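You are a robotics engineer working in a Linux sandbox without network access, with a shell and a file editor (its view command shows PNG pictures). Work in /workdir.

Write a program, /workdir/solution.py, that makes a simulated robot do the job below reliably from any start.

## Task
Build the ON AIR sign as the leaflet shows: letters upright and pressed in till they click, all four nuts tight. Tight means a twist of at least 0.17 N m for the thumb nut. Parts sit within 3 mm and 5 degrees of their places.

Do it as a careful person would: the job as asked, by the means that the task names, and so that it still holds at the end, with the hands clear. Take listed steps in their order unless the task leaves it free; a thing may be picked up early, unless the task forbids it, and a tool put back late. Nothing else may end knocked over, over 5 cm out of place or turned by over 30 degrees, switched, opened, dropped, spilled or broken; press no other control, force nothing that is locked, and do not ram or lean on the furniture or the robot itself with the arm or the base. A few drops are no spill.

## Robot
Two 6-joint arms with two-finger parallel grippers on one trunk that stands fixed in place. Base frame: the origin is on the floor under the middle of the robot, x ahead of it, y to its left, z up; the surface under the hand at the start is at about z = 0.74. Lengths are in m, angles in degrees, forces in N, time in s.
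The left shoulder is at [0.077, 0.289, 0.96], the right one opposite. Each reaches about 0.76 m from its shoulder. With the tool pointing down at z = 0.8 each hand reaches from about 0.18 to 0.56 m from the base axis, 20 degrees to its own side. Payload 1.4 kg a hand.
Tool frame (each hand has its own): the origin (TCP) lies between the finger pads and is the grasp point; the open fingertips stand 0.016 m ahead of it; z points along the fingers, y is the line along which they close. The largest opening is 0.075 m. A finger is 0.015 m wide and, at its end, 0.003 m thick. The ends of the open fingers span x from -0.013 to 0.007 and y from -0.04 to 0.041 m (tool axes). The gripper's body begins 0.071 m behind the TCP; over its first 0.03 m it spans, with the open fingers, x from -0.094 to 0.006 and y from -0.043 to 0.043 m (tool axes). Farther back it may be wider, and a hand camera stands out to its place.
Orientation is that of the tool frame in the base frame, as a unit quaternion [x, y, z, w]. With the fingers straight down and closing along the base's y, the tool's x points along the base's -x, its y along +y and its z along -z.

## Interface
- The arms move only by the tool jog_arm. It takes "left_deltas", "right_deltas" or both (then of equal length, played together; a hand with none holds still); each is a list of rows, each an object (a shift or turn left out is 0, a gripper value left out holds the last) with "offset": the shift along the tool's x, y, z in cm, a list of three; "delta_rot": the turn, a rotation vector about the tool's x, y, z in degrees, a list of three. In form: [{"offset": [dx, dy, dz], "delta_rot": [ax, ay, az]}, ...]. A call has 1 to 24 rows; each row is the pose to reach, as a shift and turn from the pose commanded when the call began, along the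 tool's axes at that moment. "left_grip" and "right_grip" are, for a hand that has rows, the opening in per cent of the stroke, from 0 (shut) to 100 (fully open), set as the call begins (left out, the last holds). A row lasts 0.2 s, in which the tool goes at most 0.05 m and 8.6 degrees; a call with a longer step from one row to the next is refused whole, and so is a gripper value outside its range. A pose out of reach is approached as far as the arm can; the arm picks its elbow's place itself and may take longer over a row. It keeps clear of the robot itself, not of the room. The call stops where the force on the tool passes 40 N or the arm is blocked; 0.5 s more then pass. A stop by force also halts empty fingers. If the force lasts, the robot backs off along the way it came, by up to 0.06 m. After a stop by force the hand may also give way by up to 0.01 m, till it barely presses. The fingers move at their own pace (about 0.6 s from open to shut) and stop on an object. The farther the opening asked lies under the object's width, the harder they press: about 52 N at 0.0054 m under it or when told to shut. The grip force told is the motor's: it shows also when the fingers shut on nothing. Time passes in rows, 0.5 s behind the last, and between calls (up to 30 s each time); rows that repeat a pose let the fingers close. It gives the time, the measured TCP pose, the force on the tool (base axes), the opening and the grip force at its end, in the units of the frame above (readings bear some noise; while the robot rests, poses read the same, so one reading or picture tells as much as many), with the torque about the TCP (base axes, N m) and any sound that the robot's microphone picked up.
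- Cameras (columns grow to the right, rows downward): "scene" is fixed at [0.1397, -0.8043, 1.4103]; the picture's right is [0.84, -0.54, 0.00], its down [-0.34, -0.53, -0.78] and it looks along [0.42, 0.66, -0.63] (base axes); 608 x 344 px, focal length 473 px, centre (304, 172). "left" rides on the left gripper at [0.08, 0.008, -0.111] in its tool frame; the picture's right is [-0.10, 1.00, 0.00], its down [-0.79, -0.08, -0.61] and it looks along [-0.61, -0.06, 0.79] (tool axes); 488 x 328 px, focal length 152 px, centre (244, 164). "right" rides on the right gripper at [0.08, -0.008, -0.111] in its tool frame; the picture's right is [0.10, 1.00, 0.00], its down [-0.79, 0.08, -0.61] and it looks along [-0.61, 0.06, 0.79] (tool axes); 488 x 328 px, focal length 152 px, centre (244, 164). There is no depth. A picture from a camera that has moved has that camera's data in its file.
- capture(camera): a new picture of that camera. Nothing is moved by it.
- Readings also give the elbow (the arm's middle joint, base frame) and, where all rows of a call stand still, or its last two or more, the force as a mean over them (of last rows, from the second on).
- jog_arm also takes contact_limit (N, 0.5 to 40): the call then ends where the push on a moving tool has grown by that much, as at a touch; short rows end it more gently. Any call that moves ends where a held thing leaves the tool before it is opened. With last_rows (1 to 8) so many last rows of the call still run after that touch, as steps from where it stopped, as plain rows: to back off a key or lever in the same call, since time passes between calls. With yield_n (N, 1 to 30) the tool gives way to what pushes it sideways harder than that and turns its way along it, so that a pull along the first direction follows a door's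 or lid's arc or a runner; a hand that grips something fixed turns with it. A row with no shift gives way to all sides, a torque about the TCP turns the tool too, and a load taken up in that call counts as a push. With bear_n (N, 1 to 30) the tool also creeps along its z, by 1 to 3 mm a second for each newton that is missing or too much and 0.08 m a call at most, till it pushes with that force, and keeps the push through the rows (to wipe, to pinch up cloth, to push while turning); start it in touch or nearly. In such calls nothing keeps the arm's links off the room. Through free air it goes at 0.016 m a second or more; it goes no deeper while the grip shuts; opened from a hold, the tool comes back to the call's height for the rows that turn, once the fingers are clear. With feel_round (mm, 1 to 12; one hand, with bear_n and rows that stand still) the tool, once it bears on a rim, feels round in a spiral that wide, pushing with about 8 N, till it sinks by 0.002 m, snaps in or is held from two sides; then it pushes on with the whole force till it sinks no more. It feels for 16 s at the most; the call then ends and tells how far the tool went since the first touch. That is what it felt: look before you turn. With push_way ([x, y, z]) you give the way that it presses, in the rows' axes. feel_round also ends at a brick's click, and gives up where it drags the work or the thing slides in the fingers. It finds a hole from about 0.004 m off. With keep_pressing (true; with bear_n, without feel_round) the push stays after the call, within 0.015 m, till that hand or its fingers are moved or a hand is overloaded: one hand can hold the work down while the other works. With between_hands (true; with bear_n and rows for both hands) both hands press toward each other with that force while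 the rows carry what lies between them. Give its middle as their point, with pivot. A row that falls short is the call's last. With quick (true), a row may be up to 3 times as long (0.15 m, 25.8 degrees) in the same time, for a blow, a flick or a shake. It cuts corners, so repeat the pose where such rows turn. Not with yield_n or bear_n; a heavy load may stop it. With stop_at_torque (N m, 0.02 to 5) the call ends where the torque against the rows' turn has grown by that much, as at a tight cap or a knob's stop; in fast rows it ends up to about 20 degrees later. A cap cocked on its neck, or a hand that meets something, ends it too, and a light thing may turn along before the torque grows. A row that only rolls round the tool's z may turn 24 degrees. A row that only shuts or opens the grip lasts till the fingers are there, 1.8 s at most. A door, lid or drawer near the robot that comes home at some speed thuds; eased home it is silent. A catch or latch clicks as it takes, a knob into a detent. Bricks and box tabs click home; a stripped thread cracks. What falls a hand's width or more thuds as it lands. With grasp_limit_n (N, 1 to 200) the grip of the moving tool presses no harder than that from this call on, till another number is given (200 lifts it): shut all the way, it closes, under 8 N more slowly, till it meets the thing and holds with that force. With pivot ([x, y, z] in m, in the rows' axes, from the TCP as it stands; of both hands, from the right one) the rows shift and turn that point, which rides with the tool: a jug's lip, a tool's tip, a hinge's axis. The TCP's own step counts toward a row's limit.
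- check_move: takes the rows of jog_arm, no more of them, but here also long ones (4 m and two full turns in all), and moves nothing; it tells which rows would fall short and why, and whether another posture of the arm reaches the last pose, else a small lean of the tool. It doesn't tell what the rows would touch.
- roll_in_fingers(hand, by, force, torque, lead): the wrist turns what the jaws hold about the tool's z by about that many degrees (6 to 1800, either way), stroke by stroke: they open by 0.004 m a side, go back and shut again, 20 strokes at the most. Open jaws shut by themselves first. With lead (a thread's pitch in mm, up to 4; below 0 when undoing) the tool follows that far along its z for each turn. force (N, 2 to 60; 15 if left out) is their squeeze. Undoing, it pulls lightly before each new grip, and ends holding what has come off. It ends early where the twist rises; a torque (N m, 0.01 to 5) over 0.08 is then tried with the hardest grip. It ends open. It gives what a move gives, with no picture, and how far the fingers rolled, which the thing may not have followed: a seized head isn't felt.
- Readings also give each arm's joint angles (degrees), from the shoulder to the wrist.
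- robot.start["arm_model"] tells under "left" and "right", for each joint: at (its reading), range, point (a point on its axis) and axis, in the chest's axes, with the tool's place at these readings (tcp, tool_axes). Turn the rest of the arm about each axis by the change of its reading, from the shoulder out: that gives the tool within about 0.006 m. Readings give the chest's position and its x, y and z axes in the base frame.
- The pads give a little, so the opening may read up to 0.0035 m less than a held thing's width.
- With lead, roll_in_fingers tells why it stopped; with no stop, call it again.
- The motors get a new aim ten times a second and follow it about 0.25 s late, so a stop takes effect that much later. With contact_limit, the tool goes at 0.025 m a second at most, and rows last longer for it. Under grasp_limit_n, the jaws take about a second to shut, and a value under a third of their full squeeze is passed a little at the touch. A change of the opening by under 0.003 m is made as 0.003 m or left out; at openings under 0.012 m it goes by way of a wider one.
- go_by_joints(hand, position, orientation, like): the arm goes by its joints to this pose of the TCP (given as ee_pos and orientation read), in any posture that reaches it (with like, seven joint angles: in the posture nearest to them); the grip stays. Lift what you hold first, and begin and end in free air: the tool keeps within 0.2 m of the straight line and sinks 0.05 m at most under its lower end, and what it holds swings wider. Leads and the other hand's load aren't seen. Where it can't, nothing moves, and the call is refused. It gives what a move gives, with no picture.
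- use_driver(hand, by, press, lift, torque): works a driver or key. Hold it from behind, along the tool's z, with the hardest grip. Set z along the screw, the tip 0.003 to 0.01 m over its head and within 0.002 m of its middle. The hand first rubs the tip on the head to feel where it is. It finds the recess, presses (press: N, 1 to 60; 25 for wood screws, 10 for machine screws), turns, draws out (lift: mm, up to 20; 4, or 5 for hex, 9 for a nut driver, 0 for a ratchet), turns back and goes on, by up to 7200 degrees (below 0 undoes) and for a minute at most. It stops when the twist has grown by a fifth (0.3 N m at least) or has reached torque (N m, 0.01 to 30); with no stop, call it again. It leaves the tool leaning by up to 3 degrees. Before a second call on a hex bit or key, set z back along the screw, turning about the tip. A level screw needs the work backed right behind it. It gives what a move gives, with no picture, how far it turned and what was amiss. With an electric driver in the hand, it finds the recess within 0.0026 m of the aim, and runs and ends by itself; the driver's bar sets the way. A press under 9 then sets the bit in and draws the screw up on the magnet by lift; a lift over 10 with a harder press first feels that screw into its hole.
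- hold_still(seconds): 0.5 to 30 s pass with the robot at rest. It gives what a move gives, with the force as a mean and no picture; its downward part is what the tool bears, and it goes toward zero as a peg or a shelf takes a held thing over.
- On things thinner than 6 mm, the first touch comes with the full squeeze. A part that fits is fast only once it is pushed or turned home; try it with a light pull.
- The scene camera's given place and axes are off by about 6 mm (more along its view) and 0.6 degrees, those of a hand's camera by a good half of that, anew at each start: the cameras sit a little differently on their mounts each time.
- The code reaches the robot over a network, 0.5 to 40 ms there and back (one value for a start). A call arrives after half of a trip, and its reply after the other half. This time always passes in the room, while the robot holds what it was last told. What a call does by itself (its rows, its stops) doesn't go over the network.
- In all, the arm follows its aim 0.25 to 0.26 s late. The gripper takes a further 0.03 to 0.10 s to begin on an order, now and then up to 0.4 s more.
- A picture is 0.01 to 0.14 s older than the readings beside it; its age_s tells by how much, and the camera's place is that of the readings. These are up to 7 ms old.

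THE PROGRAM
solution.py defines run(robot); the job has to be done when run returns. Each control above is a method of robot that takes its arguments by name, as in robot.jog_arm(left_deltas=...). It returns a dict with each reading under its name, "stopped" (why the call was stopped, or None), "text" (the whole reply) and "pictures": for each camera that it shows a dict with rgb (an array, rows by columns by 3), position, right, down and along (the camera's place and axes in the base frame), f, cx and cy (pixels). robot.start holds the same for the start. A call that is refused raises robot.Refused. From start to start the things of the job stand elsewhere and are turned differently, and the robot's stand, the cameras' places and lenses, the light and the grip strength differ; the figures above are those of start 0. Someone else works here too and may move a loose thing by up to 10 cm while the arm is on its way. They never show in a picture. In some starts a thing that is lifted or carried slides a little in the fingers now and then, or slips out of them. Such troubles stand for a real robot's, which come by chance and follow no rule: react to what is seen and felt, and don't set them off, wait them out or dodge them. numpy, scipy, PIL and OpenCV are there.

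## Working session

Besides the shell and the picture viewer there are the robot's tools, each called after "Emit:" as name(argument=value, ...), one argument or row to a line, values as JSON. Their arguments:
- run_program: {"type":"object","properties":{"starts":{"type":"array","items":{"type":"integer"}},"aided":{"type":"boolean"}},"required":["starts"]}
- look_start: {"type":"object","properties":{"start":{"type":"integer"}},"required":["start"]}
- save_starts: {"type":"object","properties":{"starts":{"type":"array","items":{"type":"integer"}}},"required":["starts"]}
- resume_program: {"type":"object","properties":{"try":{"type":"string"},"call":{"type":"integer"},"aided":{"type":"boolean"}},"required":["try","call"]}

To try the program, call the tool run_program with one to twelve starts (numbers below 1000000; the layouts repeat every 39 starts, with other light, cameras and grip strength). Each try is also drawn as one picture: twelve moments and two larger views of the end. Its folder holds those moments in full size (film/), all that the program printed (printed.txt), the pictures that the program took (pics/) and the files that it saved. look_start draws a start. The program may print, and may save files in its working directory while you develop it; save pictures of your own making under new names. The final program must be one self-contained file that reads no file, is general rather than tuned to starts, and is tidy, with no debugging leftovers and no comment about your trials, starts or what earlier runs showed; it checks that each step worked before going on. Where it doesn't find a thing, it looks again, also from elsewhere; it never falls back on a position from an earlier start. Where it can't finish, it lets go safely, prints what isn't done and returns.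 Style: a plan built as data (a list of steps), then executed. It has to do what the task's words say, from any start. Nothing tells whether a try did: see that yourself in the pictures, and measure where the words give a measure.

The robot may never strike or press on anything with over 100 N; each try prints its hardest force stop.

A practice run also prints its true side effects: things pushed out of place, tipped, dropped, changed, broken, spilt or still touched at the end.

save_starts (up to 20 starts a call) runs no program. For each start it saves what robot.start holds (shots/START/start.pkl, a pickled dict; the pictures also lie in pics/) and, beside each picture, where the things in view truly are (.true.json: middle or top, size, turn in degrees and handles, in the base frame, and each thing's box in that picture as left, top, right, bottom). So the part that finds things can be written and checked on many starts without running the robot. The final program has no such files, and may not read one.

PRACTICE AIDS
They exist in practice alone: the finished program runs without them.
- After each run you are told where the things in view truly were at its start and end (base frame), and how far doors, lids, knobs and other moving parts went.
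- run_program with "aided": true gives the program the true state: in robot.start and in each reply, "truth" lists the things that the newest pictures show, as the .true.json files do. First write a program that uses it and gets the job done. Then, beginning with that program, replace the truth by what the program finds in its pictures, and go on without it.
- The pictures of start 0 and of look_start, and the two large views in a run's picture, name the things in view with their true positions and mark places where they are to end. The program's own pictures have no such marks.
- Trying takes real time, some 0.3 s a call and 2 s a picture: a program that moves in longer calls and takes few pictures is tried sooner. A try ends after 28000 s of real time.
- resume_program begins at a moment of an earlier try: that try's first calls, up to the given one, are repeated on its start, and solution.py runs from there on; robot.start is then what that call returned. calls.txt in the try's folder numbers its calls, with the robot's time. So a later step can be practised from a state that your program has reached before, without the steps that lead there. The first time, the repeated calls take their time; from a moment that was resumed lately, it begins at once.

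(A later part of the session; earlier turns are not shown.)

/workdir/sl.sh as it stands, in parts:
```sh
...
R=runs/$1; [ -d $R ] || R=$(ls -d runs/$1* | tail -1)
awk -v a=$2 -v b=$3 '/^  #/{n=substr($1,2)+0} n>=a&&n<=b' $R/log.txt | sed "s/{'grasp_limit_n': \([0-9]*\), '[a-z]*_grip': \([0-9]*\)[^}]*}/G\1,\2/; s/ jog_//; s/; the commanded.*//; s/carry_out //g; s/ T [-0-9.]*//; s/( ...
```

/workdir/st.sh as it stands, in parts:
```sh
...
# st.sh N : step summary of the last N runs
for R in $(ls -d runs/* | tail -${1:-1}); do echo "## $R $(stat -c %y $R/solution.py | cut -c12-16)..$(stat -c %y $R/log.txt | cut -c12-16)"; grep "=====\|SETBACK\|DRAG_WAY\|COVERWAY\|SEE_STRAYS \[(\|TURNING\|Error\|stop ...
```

View /workdir/runs/079_start108/film.png

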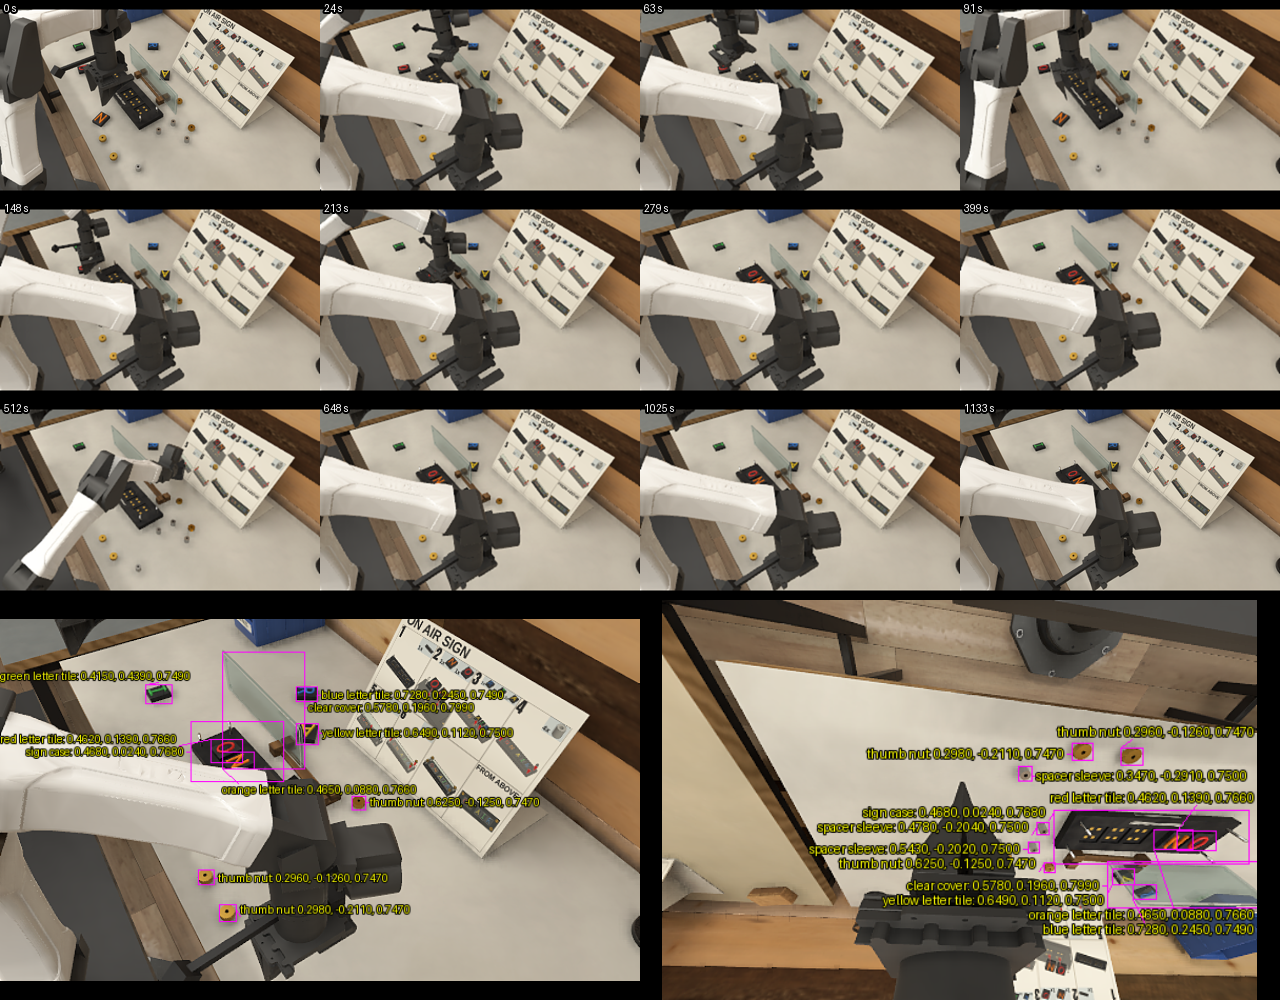

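```bash
cd /workdir && awk '/MAKE_ROOM True/{f=1} f{print} /^RECOVERED/{if(f)exit}' runs/079_start108/log.txt | sed 's/; the commanded.*//; s/ T [-0-9.]*//' | tr -s ' ' | cut -c1-170 | head -40; ./hl.sh 079_start108 | grep -v "^DRAG_WAY ('A', \[0.6[0-9], 0.[0-9 ]*\])) *$" | sed -n 25,60p | cut -c1-150; sed -n '/^def drag_poses/,/^$/p' src/e_route.py; sed -n '/^SHUT_TIPS\|^SWEEP_GAP\|^PRESS/p' src/*.py
```

```text
MAKE_ROOM True slid [ 2.88 189.98 0. ] moved [-0. 0. 0.] stand [588.09 183.56 740. 0. 0. 91.19] TRUE cover case []
RELAY_WAY ('A', array([0.67, 0.02]), inf) (2.2s)
DRAG_WAY ('A', array([0.67, 0.02]), np.float64(4.1), 'right', 'tilt 49', array([ -0., -60.])) (1.2s)
 #182 324.4 jog_ l n=13 [266.9 418.4 924.3] F [1.2, 0.4, -0.07] w 0.0 
 #183 325.3 jog_ r n=1 {'grasp_limit_n': 200, 'right_grip': 0.0} [ 278.9 -420.7 923.3] F [0.84, -0.83, 0.03] w 0.0 
 #184 329.7 jog_ r n=19 [658.4 28.4 835.3] F [-3.73, -1.41, 0.51] w 0.0 
 #185 capture 48
LOOK (0.4s)
 #186 336.5 jog_ r n=23 [544.6 12.3 911.7] F [4.7, 2.7, -0.3] w 0.0 
 #187 capture 49
LOOK (1.3s)
 #188 343.1 jog_ r n=23 [651.4 30.1 830.5] F [0.5, -0.2, 1.4] w 0.0 
 #189 344.2 jog_ r n=3 [653.9 26.8 810.4] F [-1.1, -1.2, 0.6] w 0.0 
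 #190 345.7 jog_ r n=5 [654.7 29.2 797.9] F [-2.18, -0.48, 0.37] w 0.0 
ALIGHT (True, array([1.53, 0.04])) (1.6s)
 #191 347.6 jog_ r n=7 [657.1 27.4 787.5] F [-3.32, -1.24, 0.87] w 0.0 
 #192 349.2 jog_ r n=5 [655.7 29.7 785.6] F [-1.7, -0.66, 0.72] w 0.0 
 #193 350.9 jog_ r n=6 [657.4 27.1 780.3] F [-0.47, -0.24, 0.5] w 0.0 
SINK ((-0.005, -0.009, -0.013), np.float64(-11.4), np.float64(0.5)) (3.2s)
SETBACK nothing was felt where something should be < fetch bring_near drag g touch
CHECKPOINT r193 193
 #194 352.6 jog_ r n=6 [657.1 25.9 815.5] F [0.5, -0.6, -0.5] w 0.0 
 #195 357.0 jog_ r n=19 [ 277.8 -419.2 925.2] F [0.98, -0.3, 0.67] w 0.0 
 #196 358.7 jog_ l n=6 [302.9 421. 925.1] F [-0.75, -0.19, -0.12] w 0.0 
 #197 capture 50
LOOK case [ 1.39 0.06 -0.66 -0.14] (0.6s)
 #198 362.0 jog_ l n=13 [438.6 471.1 918.1] F [-2.74, -1.34, -0.72] w 0.0 
 #199 capture 51
LOOK (0.4s)
 #200 364.6 jog_ l n=10 [601.6 326.5 914.5] F [-2.69, -0.37, -0.29] w 0.0 
 #201 capture 52
LOOK (0.5s)
 #202 367.0 jog_ l n=9 [499. 156.4 923.5] F [2.07, -0.8, 0.2] w 0.0 
 #203 capture 53
LOOK case [ 0.63 -0.03 -0.27 -0.08] (0.5s)
 #204 370.5 jog_ l n=14 [409.4 154.2 918. ] F [1.1, 0.22, -0.22] w 0.0 
 #205 capture 54
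LOOK case [ 1. -0.16 -0.48 -0.12] (0.6s)
 #206 374.6 jog_ l n=17 [353.8 89.8 927.6] F [-2.12, 1.88, -0.49] w 0.0 
 #207 capture 55
RECOVERED [('A', [672, 23], 11), ('I', [430, 430], 8), ('R', [740, 230], 9), ('sleeve', [480, -214], 16), ('sleeve', [348, -298], 9), ('nut', [298, -1
DRAG_WAY ('A', [0.67, 0.02]), (12.3), 'right', 'tilt 56', [ -0., -60.])) 
SETBACK nothing was felt where something should be < fetch bring_near drag g touch
RECOVERED [('A', [672, 23], 1), ('I', [430, 430], 12), ('R', [739, 231], 13), ('sleeve', [479, -214], 22), ('sleeve', [345, -302], 12), ('nut', [298, 
MAKE_ROOM False slid [ 2.88 189 0. ] moved [-0. 0. 0.] stand [587 180 740 0. 0. 90.22] TRUE cover case []
SETBACK no A can be reached < fit_letter fetch bring_near
RECOVERED [('A', [672, 23], 1), ('I', [431, 431], 15), ('R', [739, 226], 16), ('sleeve', [477, -216], 28), ('sleeve', [346, -300], 15), ('nut', [298, 
MAKE_ROOM False slid [ 2.88 189 0. ] moved [-0. 0. 0.] stand [589 181 740 0. 0. 90.2 ] TRUE cover case []
SETBACK no A can be reached < fit_letter fetch bring_near
RECOVERED [('A', [672, 23], 1), ('I', [431, 429], 18), ('R', [739, 228], 19), ('sleeve', [480, -216], 33), ('sleeve', [345, -300], 19), ('nut', [297, 
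MAKE_ROOM False slid [ 2.88 189 0. ] moved [-0. 0. 0.] stand [588 178 740 0. 0. 89.51] TRUE cover case []
SETBACK no A can be reached < fit_letter fetch bring_near
RECOVERED [('A', [672, 23], 1), ('I', [430, 430], 19), ('R', [739, 228], 21), ('sleeve', [480, -214], 40), ('sleeve', [343, -302], 22), ('nut', [296, 
MAKE_ROOM False slid [ 2.88 189 0. ] moved [-0. 0. 0.] stand [588 178 740 0. 0. 90.3 ] TRUE cover case []
SETBACK no A can be reached < fit_letter fetch bring_near
RECOVERED [('A', [672, 23], 1), ('I', [429, 431], 22), ('R', [739, 230], 23), ('sleeve', [480, -214], 45), ('sleeve', [346, -302], 24), ('nut', [298, 
MAKE_ROOM False slid [ 2.88 189 0. ] moved [-0. 0. 0.] stand [587 179 740 0. 0. 90.02] TRUE cover case []
SETBACK no A can be reached < fit_letter fetch bring_near
RECOVERED [('A', [672, 23], 1), ('I', [430, 429], 26), ('R', [739, 230], 26), ('sleeve', [479, -216], 50), ('sleeve', [345, -300], 27), ('nut', [297, 
MAKE_ROOM False slid [ 2.88 189 0. ] moved [-0. 0. 0.] stand [588 178 740 0. 0. 90.41] TRUE cover case []
SETBACK no A can be reached < fit_letter fetch bring_near
RECOVERED [('A', [672, 23], 1), ('I', [430, 429], 28), ('R', [738, 230], 29), ('sleeve', [478, -214], 56), ('sleeve', [345, -302], 29), ('nut', [297, 
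MAKE_ROOM False slid [ 2.88 189 0. ] moved [-0. 0. 0.] stand [587 179 740 0. 0. 90.43] TRUE cover case []
SETBACK no A can be reached < fit_letter fetch bring_near
RECOVERED [('A', [672, 23], 1), ('I', [429, 431], 30), ('R', [739, 231], 31), ('sleeve', [478, -214], 61), ('sleeve', [346, -302], 31), ('nut', [298, 
MAKE_ROOM False slid [ 2.88 189 0. ] moved [-0. 0. 0.] stand [588 178 740 0. 0. 90.38] TRUE cover case []
SETBACK no A can be reached < fit_letter fetch bring_near
RECOVERED [('A', [672, 23], 1), ('I', [430, 429], 33), ('R', [739, 230], 34), ('sleeve', [478, -214], 65), ('sleeve', [345, -301], 34), ('nut', [298, 
MAKE_ROOM False slid [ 2.88 189 0. ] moved [-0. 0. 0.] stand [587 170 740 0. 0. 90.47] TRUE cover case []
SETBACK no A can be reached < fit_letter fetch bring_near
def drag_poses(kind, inward):
    """Sets of tool poses from a part's foot, each with their costs. The shut fingertips rest among the tubes of a tile, if need
    be a little `inward` of its middle. They would slide on a ring, so their flat side stands beside it, just off the table."""
    if kind in POCKETS:
        inward = inward[:2] / norm(inward[:2])
        return [(shift(*nearer * inward, TUBE_HEIGHT) @ PRESSES, PRESS_TILTS / 30 + 500 * nearer) for nearer in (0, 0.006, 0.012)]
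    heading, tilt, roll = np.array(list(itertools.product(range(-90, 91, 5), range(35, 61, 5), (-90, 90)))).T
    tools = turn(Z, heading) @ turn(Y, -tilt) @ turn(Z, roll) @ DOWN @ shift(-0.006 - SWEEP_GAP - RINGS[kind].radius, 0, -0.006)
    tools[:, Z, 3] -= carry(tools, SHUT_TIPS)[..., Z].min(axis=1)
    return [(shift(z=lift) @ tools, 500 * (lift - 0.004)) for lift in (0.004, 0.007)]

PRESSES = presses()
PRESS_TILTS = 180 - lean_of(PRESSES)
SHUT_TIPS = box_corners((-0.004, -0.003, 0.016), (0.006, 0.003, 0.017))
SWEEP_GAP = 0.006
```

```bash
cd /workdir && ls && wc -l src/* && cat build.py
```

```text
D.pkl
FE.pkl
G1.pkl
G2.pkl
R.pkl
S.pkl
W8.pkl
W8b.pkl
__pycache__
a1.py
build.py
c0.py
c1.py
c2.py
c3.py
c4.py
c5.py
c6.py
c7.py
c8.py
c9.py
cal_054_start21.pkl
cal_059_start11.pkl
cal_059_start14.pkl
cal_059_start15.pkl
cal_059_start2.pkl
cal_059_start5.pkl
cal_059_start7.pkl
cal_059_start8.pkl
cal_059_start9.pkl
cl.sh
core.py
dbg.py
dev.py
ds.py
e1.py
e10.py
e11.py
e12.py
e2.py
e3.py
e4.py
e5.py
e6.py
e7.py
e8.py
e9.py
ed.py
f1.py
g0.py
g1.py
g2.py
g3.py
g4.py
g5.py
g6.py
hl.sh
k0.py
kin.py
lay.py
lg.sh
mkshots.py
mont.py
n1.py
n2.py
pic.py
pics
pk.py
pk2.py
q1.py
q2.py
q3.py
q4.py
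r1.py
r2.py
r3.py
r4.py
r5.py
rp.py
runs
s0.py
shots
sim.py
sl.sh
sol_071.py
sol_079.py
solution.py
src
src_052
src_054
src_059
src_062
src_065
src_068
src_069
src_070
src_071
src_075
src_079
src_083
st.sh
start0
t1.py
t10.py
t2.py
t3.py
t4.py
t5.py
t6.py
t7.py
t8.py
t9.py
tab.py
tv.py
u1.py
u10.py
u11.py
u12.py
u13.py
u14.py
u15.py
u16.py
u17.py
u18.py
u2.py
u3.py
u4.py
u5.py
u6.py
u7.py
u8.py
u9.py
v
w1.py
w10.py
w11.py
w12.py
w13.py
w2.py
w3.py
w4.py
w5.py
w6.py
w7.py
w8.log
w8.py
w8b.py
w9.py
w9b.py
x1.py
x10.py
x11.py
x2.py
x3.py
x4.py
x5.py
x6.py
x7.py
x8.py
x9.py
xc.py
xl.py
xr.py
xs.py
y1.py
z1.py
z10.py
z11.py
z12.py
z13.py
z14.py
z15.py
z16.py
z17.py
z18.py
z19.py
z2.py
z20.py
z21.py
z22.py
z23.py
z24.py
z25.py
z26.py
z27.py
z28.py
z29.py
z3.py
z30.py
z31.py
z32.py
z33.py
z34.py
z35.py
z36.py
z37.py
z38.py
z39.py
z4.py
z40.py
z41.py
z42.py
z43.py
z44.py
z45.py
z46.py
z47.py
z48.py
z49.py
z5.py
z50.py
z51.py
z52.py
z53.py
z54.py
z6.py
z7.py
z8.py
z9.py
   291 src/a_geometry.py
   550 src/b_vision.py
   142 src/b_vision2.py
   327 src/c_arm.py
   256 src/d_bench.py
   170 src/e_route.py
   646 src/f_hands.py
   293 src/g_cover.py
    55 src/h_steps.py
    81 src/i_nuts.py
    43 src/z_plan.py
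  2854 total
import glob,sys
src=''.join(open(f).read() for f in sorted(glob.glob('/workdir/src/*.py')))
open('/workdir/core.py','w').write(src)
if len(sys.argv)>1:
    open('/workdir/solution.py','w').write(src+(''.join('\n\n'+open(f).read() for f in sys.argv[1:]) if sys.argv[1]!='final' else ''))
    import subprocess,tempfile
    with tempfile.TemporaryDirectory() as d: print(subprocess.run([sys.executable,'-c','import runpy;runpy.run_path("/workdir/solution.py")["run"];print("import ok")'],cwd=d,capture_output=True,text=True,stderr=None) if 0 else subprocess.getoutput(f'cd {d} && {sys.executable} -c \'import runpy;runpy.run_path("/workdir/solution.py")["run"];print("import ok")\' 2>&1 | tail -4'))
```

```bash
cd /workdir && cat src/d_bench.py src/h_steps.py src/z_plan.py
```

```text
# ---------------------------------------------------------------------------------------------
# What is known of the table, kept up to date from the pictures
# ---------------------------------------------------------------------------------------------

def shape_of(kind):
    """The corners of a box round a part."""
    if kind in RINGS:
        ring = RINGS[kind]
        return box_corners((-ring.radius, -ring.radius, 0), (ring.radius, ring.radius, ring.height))
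    return COVER if kind == "cover" else TILE * (1, 1, 1.35)


def radius_of(kind):
    return RINGS[kind].radius if kind in RINGS else norm(TILE[-1, :2])


BACKDROP = box_corners((0, -1, 0), (0.3, 1, 0.5))


@dataclass(eq=False)
class Part:
    """A part, the sharpness of the view that told its pose, how often it was seen, whether it may not stand
    upright on the table, and whether its way up is unknown. A fitted part's pose is in the case's frame."""
    kind: str
    pose: np.ndarray
    sharpness: float = 0.0
    sightings: int = 1
    astray: bool = False
    doubtful: bool = False

    @property
    def middle(self):
        return carry(self.pose, shape_of(self.kind).mean(axis=0))


class Bench:
    """`stand` is the pose on the table under the standing cover's middle, `slid` how far the cover has been slid
    along its stand and `moved` how far the stand has been. `missing` tells where rings were lost, and
    `decoys` what has looked like a ring but was none."""

    def __init__(self, arms):
        self.calibration = Calibration(arms)
        self.case = None
        self.stand = None
        self.slid, self.moved = np.zeros(3), np.zeros(3)
        self.leaflet = None
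        self.cover_in_stand = True
        self.cover = None
        self.loose = []
        self.fitted = []
        self.missing = collections.defaultdict(list)
        self.decoys = collections.defaultdict(list)
        self.surveyed = False
        self.unpressed = False
        self.bare = None
        self.depth = 0.0

    @property
    def letters(self):
        return [part.kind for part in self.fitted if part.kind in POCKETS]

    @property
    def rack(self):
        """The pose of the stand itself."""
        return shift(*-self.slid) @ self.stand

    def fitted_at(self, kind, seat):
        return next((part for part in self.fitted if part.kind == kind and flat_gap(part.pose, seat) < 0.01), None)

    def fixtures(self, but=None):
        """Case, studs, fitted parts and stand, each as a pose and the corners of a box."""
        things = [(self.case, CASE)] + [(self.case @ shift(*xy), STUD) for xy in STUDS]
        things += [(self.case @ part.pose, shape_of(part.kind)) for part in self.fitted if part is not but]
        if self.cover is not None and but != "cover":
            things.append((self.case @ self.cover, COVER))
        return things + [(self.rack, piece) for piece in STAND_PIECES if self.stand is not None]

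    def shift_cover(self, slid, moved):
        self.stand, self.slid, self.moved = shift(*slid - self.slid + moved - self.moved) @ self.stand, slid, moved

    def veils(self):
        """The corners of the cover while it is in its stand."""
        return [carry(self.stand @ COVER_IN_STAND, COVER)] if self.cover_in_stand and self.stand is not None else []

    def obstacles(self, but=None):
        if self.case is None:
            return []
        things = self.fixtures(but) + [(part.pose, shape_of(part.kind)) for part in self.loose if part is not but]
        if self.cover_in_stand and self.stand is not None and but != "cover":
            things.append((self.stand @ COVER_IN_STAND, COVER + 0.004 * np.sign(COVER)))
        things += [(self.leaflet, LEAFLET)] * (self.leaflet is not None)
        return things + [(shift(self.depth + 0.04, 0, TABLE) @ turn(Y, 30), BACKDROP)]

    def room_at(self, spots, but=None):
        """How far spots on the table (x and y) lie from the nearest thing."""
        things = [carry(pose, surface_points(corners, 0.01))[:, :2] for pose, corners in self.obstacles(but)[:-1]]
        return np.minimum(spatial.KDTree(np.vstack(things)).query(spots)[0], self.depth + 0.05 - spots[..., 0])

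    def level_at(self, spots):
        """The height of what a ring would come to rest on at spots (x and y)."""
        tops = [(self.rack, STAND_BAR), (self.case, CASE)]
        tops += [(self.case @ part.pose, TILE * (1, 1, 1.15)) for part in self.fitted if part.kind in POCKETS]
        level = np.full(spots.shape[:-1], TABLE)
        for pose, corners in tops + ([] if self.cover is None else [(self.case @ self.cover, COVER)]):
            level[(np.abs((spots - pose[:2, 3]) @ pose[:2, :2]) < corners[-1, :2]).all(axis=-1)] = pose[2, 3] + corners[-1, 2]
        return level

    def see_case(self, arm, view, hiding=(), cover=None):
        """Fits the case where a view shows enough of it, and returns its pose as that view has it."""
        cover = self.case @ self.cover if cover is None and self.cover is not None else cover
        covered = cover is not None
        others = list(hiding) + [carry(self.case @ part.pose, shape_of(part.kind)) for part in self.fitted if part.kind in RINGS]
        others += [carry(cover, strip) for strip in BORDER if covered] + self.veils()
        doubt = self.calibration.doubt(arm, view) * 4 + spread((0.002, 0.002, 3e-4), (0.05, 0.05, 0.5))
        reaches = (12, 8, 5, 3, 2, 1.5) if doubt[:3, :3].trace() > 0.008 ** 2 else (5, 3, 2, 1.5)
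        fit = fit_case(view, self.calibration.case, doubt, self.letters, others, reaches, covered)
        if fit.seen.sum() < 24 or view.sharpness(place_of(fit.pose)) < 0.15:
            return None
        if min(fit.share(), fit.share(slice(1, None)) if fit.seen[1:].sum() >= 12 else 1) < (0.5 if covered else 0.65):
            doubt = doubt + spread((0.006, 0.006, 0), (0, 0, 2))
            fit = max((fit_case(view, self.calibration.case @ shift(*by), doubt, self.letters, others, (12, 8, 5, 3, 2, 1.5), covered)
                       for by in np.vstack([np.zeros(3), circle(0.004, 0, 4), circle(0.012, 0, 4)])), key=lambda fit: fit.agreed.sum())
            if fit.share() < 0.8:
                fit = find_case(view, 0.1, self.letters) if fit.seen[1:].sum() > 24 else None
            if fit is None:
                return None
        stayed, slid = self.calibration.surprise(arm, view, fit)
        if stayed > 5.5:
            slight = norm(carry(fit.pose, CASE) - carry(self.calibration.case, CASE)).max() < 0.015 and fit.share() > 0.85
            if slid > 7 or (fit.agreed[1:].sum() < 20 and not slight):
                return None
            self.calibration.loosen_case(*(0.006, 1.5) if slight else (0.05, 20, fit.pose))
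        pose = self.calibration.update(arm, view, fit)
        self.case = self.calibration.case
        return pose

    def see_parts(self, view, forget=True):
        """Notes the loose parts in a view, and may forget those that it plainly does not show."""
        shapes = [carry(*thing) for thing in self.fixtures()] + [carry(self.leaflet @ shift(z=0.04), LEAFLET[:4])]
        clear = view.hiding(shapes)
        found = find_tiles(view, [letter for letter in POCKETS if letter not in self.letters], clear)
        tiles = found + [(part.kind, part.pose) for part in self.loose if part.kind in POCKETS and
                         part.kind not in dict(found)]
        clear_of_tiles = view.hiding(shapes + [carry(pose, TILE) for _, pose in tiles])
        wanted = [kind for kind in RINGS if sum(part.kind == kind for part in self.fitted) < len(STUDS)]
        unseen = list(self.loose)
        for kind in wanted:
            found += find_rings(view, kind, clear_of_tiles, [part.pose for part in unseen if part.kind == kind and
                                                             part.sightings > 1 and not part.astray])
        for kind, pose in found:
            sharpness = view.sharpness(place_of(pose))
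            twins = [part for part in unseen if part.kind == kind and flat_gap(part.pose, pose) < 0.016]
            if not twins:
                fallen = self.surveyed and kind in RINGS
                self.loose.append(Part(kind, pose, sharpness, astray=fallen, doubtful=fallen))
                continue
            part = min(twins, key=lambda twin: flat_gap(twin.pose, pose))
            unseen.remove(part)
            part.sightings += 1
            if (sharpness > 0.7 * part.sharpness or sharpness > 0.5) and not part.astray:
                part.pose, part.sharpness = pose, sharpness
        clear = view.hiding(shapes + self.veils())
        for part in [part for part in unseen if forget and not (part.astray and part.sightings > 1)]:
            plain = view.sees(view.project(carry(part.pose, shape_of(part.kind))), clear, 8).all()
            if plain and view.sharpness(place_of(part.pose)) > min(0.4, max(0.27, part.sharpness)):
                part.sightings = min(part.sightings - 1, 1) if view.sharpness(place_of(part.pose)) < 0.6 else 0
        self.loose = [part for part in self.loose if part.sightings > 0]
        self.depth = max([self.depth] + [part.pose[0, 3] for part in self.loose if part.sightings > 1])

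    def see_studs(self, looks):
        """Notes the rings on the studs that most of these views, each with its case, show."""
        kind, height = ("sleeve", CASE_TOP) if self.cover is None else ("nut", THREAD_START)
        for stud, place in enumerate(STUDS):
            votes = [ring_on_stud(kind, stud, *look) for look in looks]
            if votes.count(True) > 2 * votes.count(False) + 1 and not self.fitted_at(kind, shift(*place)):
                self.fitted.append(Part(kind, shift(*place, height)))

    def see_stray_tiles(self, views):
        """Notes the tiles that are missing from the table and that these views show elsewhere."""
        sure = [part.kind for part in self.loose if part.sightings > 1] + self.letters
        strays = {}
        for view in views:
            for kind, pose in find_tiles(view, [letter for letter in POCKETS if letter not in sure], view.gripper, True):
                strays.setdefault(kind, []).append(Part(kind, pose, view.sharpness(place_of(pose)), 2, astray=True, doubtful=True))
        strays = [max(parts, key=lambda part: part.sharpness) for parts in strays.values()]
        strays = [part for part in strays if part.pose[2, 3] > TABLE + 0.008]
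        self.loose = [part for part in self.loose if part.kind not in [stray.kind for stray in strays]] + strays

    def ring_spots(self, views, kind):
        """These views with masks of what is known, and the other places in them that look like a ring of a kind."""
        rings = [(part.kind, part.pose) for part in self.loose if not part.doubtful]
        rings += [(part.kind, self.case @ part.pose) for part in self.fitted if part.kind in RINGS]
        shapes = [carry(pose, shape_of(other)) for other, pose in rings] + [carry(self.case @ shift(*xy), STUD * (2, 2, 1)) for xy in STUDS]
        shapes += [carry(self.rack, piece) for piece in STAND_PIECES] + [carry(self.leaflet @ shift(z=0.04), LEAFLET[:4])]
        looks = [(view, view.hiding(shapes)) for view in views]
        right, left = self.bare[:, Y].min() - 0.02, self.bare[:, Y].max() + 0.02
        return looks, [(spot, score) for spot, score in stray_spots(looks, kind, self.level_at) if right < spot[Y] < left]

    def at_stud(self, point):
        return norm(carry(inverse(self.case), point)[:2] - STUDS).min() < 0.011

    def see_stray_ring(self, views, kind):
        """If a ring of a kind is missing, notes what in these views is likeliest to be it."""
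        def likelihood(spot, score):
            way = min((norm(spot[:2] - place) for place in self.missing[kind]), default=0)
            return score - min(3 * way, 0.5) - sum(weight for decoy, weight in self.decoys[kind] if norm((spot - decoy)[:2]) < 0.018)

        guesses = [(part.middle, 0.9) for part in self.loose if part.kind == kind and part.doubtful]
        self.loose = [part for part in self.loose if part.kind != kind or not part.doubtful]
        if sum(part.kind == kind for part in self.loose + self.fitted) >= len(STUDS):
            return
        (looks, spots), strays = self.ring_spots(views, kind), []
        for spot, score in sorted(guesses + spots, key=lambda pair: -likelihood(*pair))[:6]:
            plain = [view for view, hidden in looks if view.sees(view.project(spot), hidden, 3)]
            pose, unexplained = see_tumbled(sorted(plain, key=lambda view: -view.sharpness(spot))[:2], kind, spot, self.level_at)
            stray = Part(kind, pose, sightings=2, astray=True, doubtful=True)
            strays += [(likelihood(spot, score) - unexplained, stray)] * (pose is not None and not self.at_stud(stray.middle))
        if strays:
            self.loose.append(max(strays, key=lambda pair: pair[0])[1])

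    def fit_stand(self, views, pose):
        """Moves the stand from a pose until its cover fits these views. Returns how many marks agree, and the pose."""
        covariance, agreed = spread((0.012, 3e-4, 0.006), (0.2, 2, 0.1)), 0
        for view in views:
            hiding = [carry(self.case, CASE), carry(shift(*-self.slid) @ pose, STAND)]
            fit = fit_cover(view, COVER, pose @ COVER_IN_STAND, covariance + spread(3e-4, 0.05), hiding, (5, 3, 2, 1.5))
            if fit.agreed.sum() >= 15 and fit.share() > 0.4:
                pose = shift(*place_of(fit.pose)[:2], TABLE) @ turn(Z, yaw_of(fit.pose))
                covariance = inverse(inverse(covariance) + 0.1 * fit.information)
                agreed += fit.agreed.sum()
        return agreed, pose

    def see_stand(self, views):
        """Finds the cover in its stand where it was or, with several views, anywhere. Tells whether it did."""
        starts = [self.stand, find_stand(views) if len(views) > 1 else None]
        agreed, pose = max((self.fit_stand(views, start) for start in starts if start is not None), key=lambda fit: fit[0], default=(0, None))
        if agreed >= 25:
            self.stand, self.depth = pose, max(self.depth, carry(pose, COVER)[:, 0].max())
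        return agreed >= 25

    def see_empty_stand(self, views):
        """Finds the stand once the cover is out: it may have been dragged along a little."""
        others = [carry(self.case, CASE)] + ([] if self.cover is None else [carry(self.case @ self.cover, COVER)])
        self.stand, self.slid = find_empty_stand(views, self.rack, others), np.zeros(3)

    def see_table(self, views):
        """Maps where these views show bare table."""
        plans = [Plan(view, TABLE, 0.005) for view in views]
        bare = np.zeros(plans[0].seen.shape, bool)
        for plan in plans:
            rgb = plan.draw(plan.view.rgb)
            bare |= plan.seen & (rgb.min(axis=2) > 0.62) & (np.ptp(rgb, axis=2) < 0.1)
        room = ndimage.distance_transform_edt(np.pad(bare, 1))[1:-1, 1:-1] * plans[0].cell
        self.bare = plans[0].low + 4 * plans[0].cell * np.argwhere(room[::4, ::4] > 0.04)


# ---------------------------------------------------------------------------------------------
# The steps of the leaflet
# ---------------------------------------------------------------------------------------------

def press_letter(hands, seat):
    """Presses the shut fingertips on the middle of a tile, harder and harder, until it clicks."""
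    top = shift(z=TUBE_HEIGHT + TUBE_WIDTH / 2) @ seat
    point = place_of(hands.bench.case @ top)
    costs = [hands.press_costs(arm, shift(*point) @ PRESSES) + PRESS_TILTS / 8 + 20 * norm(point - foot_of(arm.side)) for arm in hands.arms]
    arm, press = hands.cheapest(costs, PRESSES, "the tile cannot be reached")
    hands.travel(arm, hands.hover(arm, shift(*point) @ press, 0.02), 0.0)
    point = place_of(hands.look(arm)[1] @ top)
    Descent(arm, shift(*point) @ press).touch(0.0025)
    start, per_newton = arm.joints, arm.give_under(np.array([0, 0, -1]), point)
    steady = min(28, MOST_GIVE / np.abs(per_newton[1]))
    for force in (*np.linspace(12, steady, 5), steady + 10):
        if hands.clicked or not arm.send([start + force * per_newton], rest=2):
            break
    arm.send([start])
    arm.rise(0.03)


def fit_letter(hands, letter):
    """Sets a tile into its pocket and presses it until it clicks."""
    bench, seat = hands.bench, shift(POCKETS[letter], 0, POCKET_FLOOR)
    if not hands.clicked and not bench.unpressed:
        arm, twin = hands.fetch(letter, seat)
        hands.lower(arm, twin, CASE_TOP - POCKET_FLOOR)
        hands.release(arm)
    bench.loose, bench.unpressed = [part for part in bench.loose if part.kind != letter], True
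    if not hands.clicked:
        press_letter(hands, seat)
    bench.unpressed = False
    if not hands.clicked:
        raise Setback(f"the {letter} has not clicked")
    bench.fitted.append(Part(letter, seat))
    for arm in hands.arms:
        arm.heard_click = False


def fit_sleeve(hands, stud):
    """Slides a sleeve down a stud, unless one is there already."""
    if hands.bench.fitted_at("sleeve", shift(*STUDS[stud])):
        return
    arm, seat = hands.fetch("sleeve", shift(*STUDS[stud], CASE_TOP))
    hands.lower(arm, seat, STUD_TOP - CASE_TOP)
    arm.glide(shift(z=TABLE + CASE_TOP + 0.002 - (arm.tool @ arm.load.pose)[2, 3]) @ arm.tool)
    hands.release(arm)
    if not ring_on_stud("sleeve", stud, *hands.look(arm)):
        watcher = hands.watch(carry(hands.bench.case @ seat, shape_of("sleeve")), [arm])
        if ring_on_stud("sleeve", stud, *hands.look(watcher)) is False:
            raise Setback("the sleeve is not on its stud")
    hands.bench.fitted.append(Part("sleeve", seat))


# ---------------------------------------------------------------------------------------------
# The plan, in the order of the leaflet
# ---------------------------------------------------------------------------------------------

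@dataclass(frozen=True)
class Step:
    title: str
    action: object
    arguments: tuple = ()


PLAN = ([Step("find the case and the parts", Hands.survey)] +
        [Step(f"press in the letter {letter}", fit_letter, (letter,)) for letter in POCKETS] +
        [Step(f"put a sleeve on stud {stud + 1}", fit_sleeve, (stud,)) for stud in range(len(STUDS))] +
        [Step("lay the cover over the studs", fit_cover_on_studs)] +
        [Step(f"tighten a nut on stud {stud + 1}", fit_nut, (stud,)) for stud in range(len(STUDS))])
TRIES = 12


def carry_out(hands, step):
    """Tries a step, and after each setback frees the hands and looks round again. Tells whether it was done."""
    for attempt in range(TRIES):
        try:
            if attempt:
                hands.recover()
            step.action(hands, *step.arguments)
            return True
        except (Setback, hands.robot.Refused, ValueError) as setback:
            print(f"Setback ({step.title}): {setback}")
    return False


def run(robot):
    hands, left = Hands(robot), list(PLAN)
    while left and carry_out(hands, left[0]):
        left.pop(0)
    try:
        hands.finish()
    except (Setback, robot.Refused, ValueError) as setback:
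        print(f"The hands are not back at rest: {setback}")
    print("Not done: " + "; ".join(step.title for step in left) if left else "The sign is built.")
```

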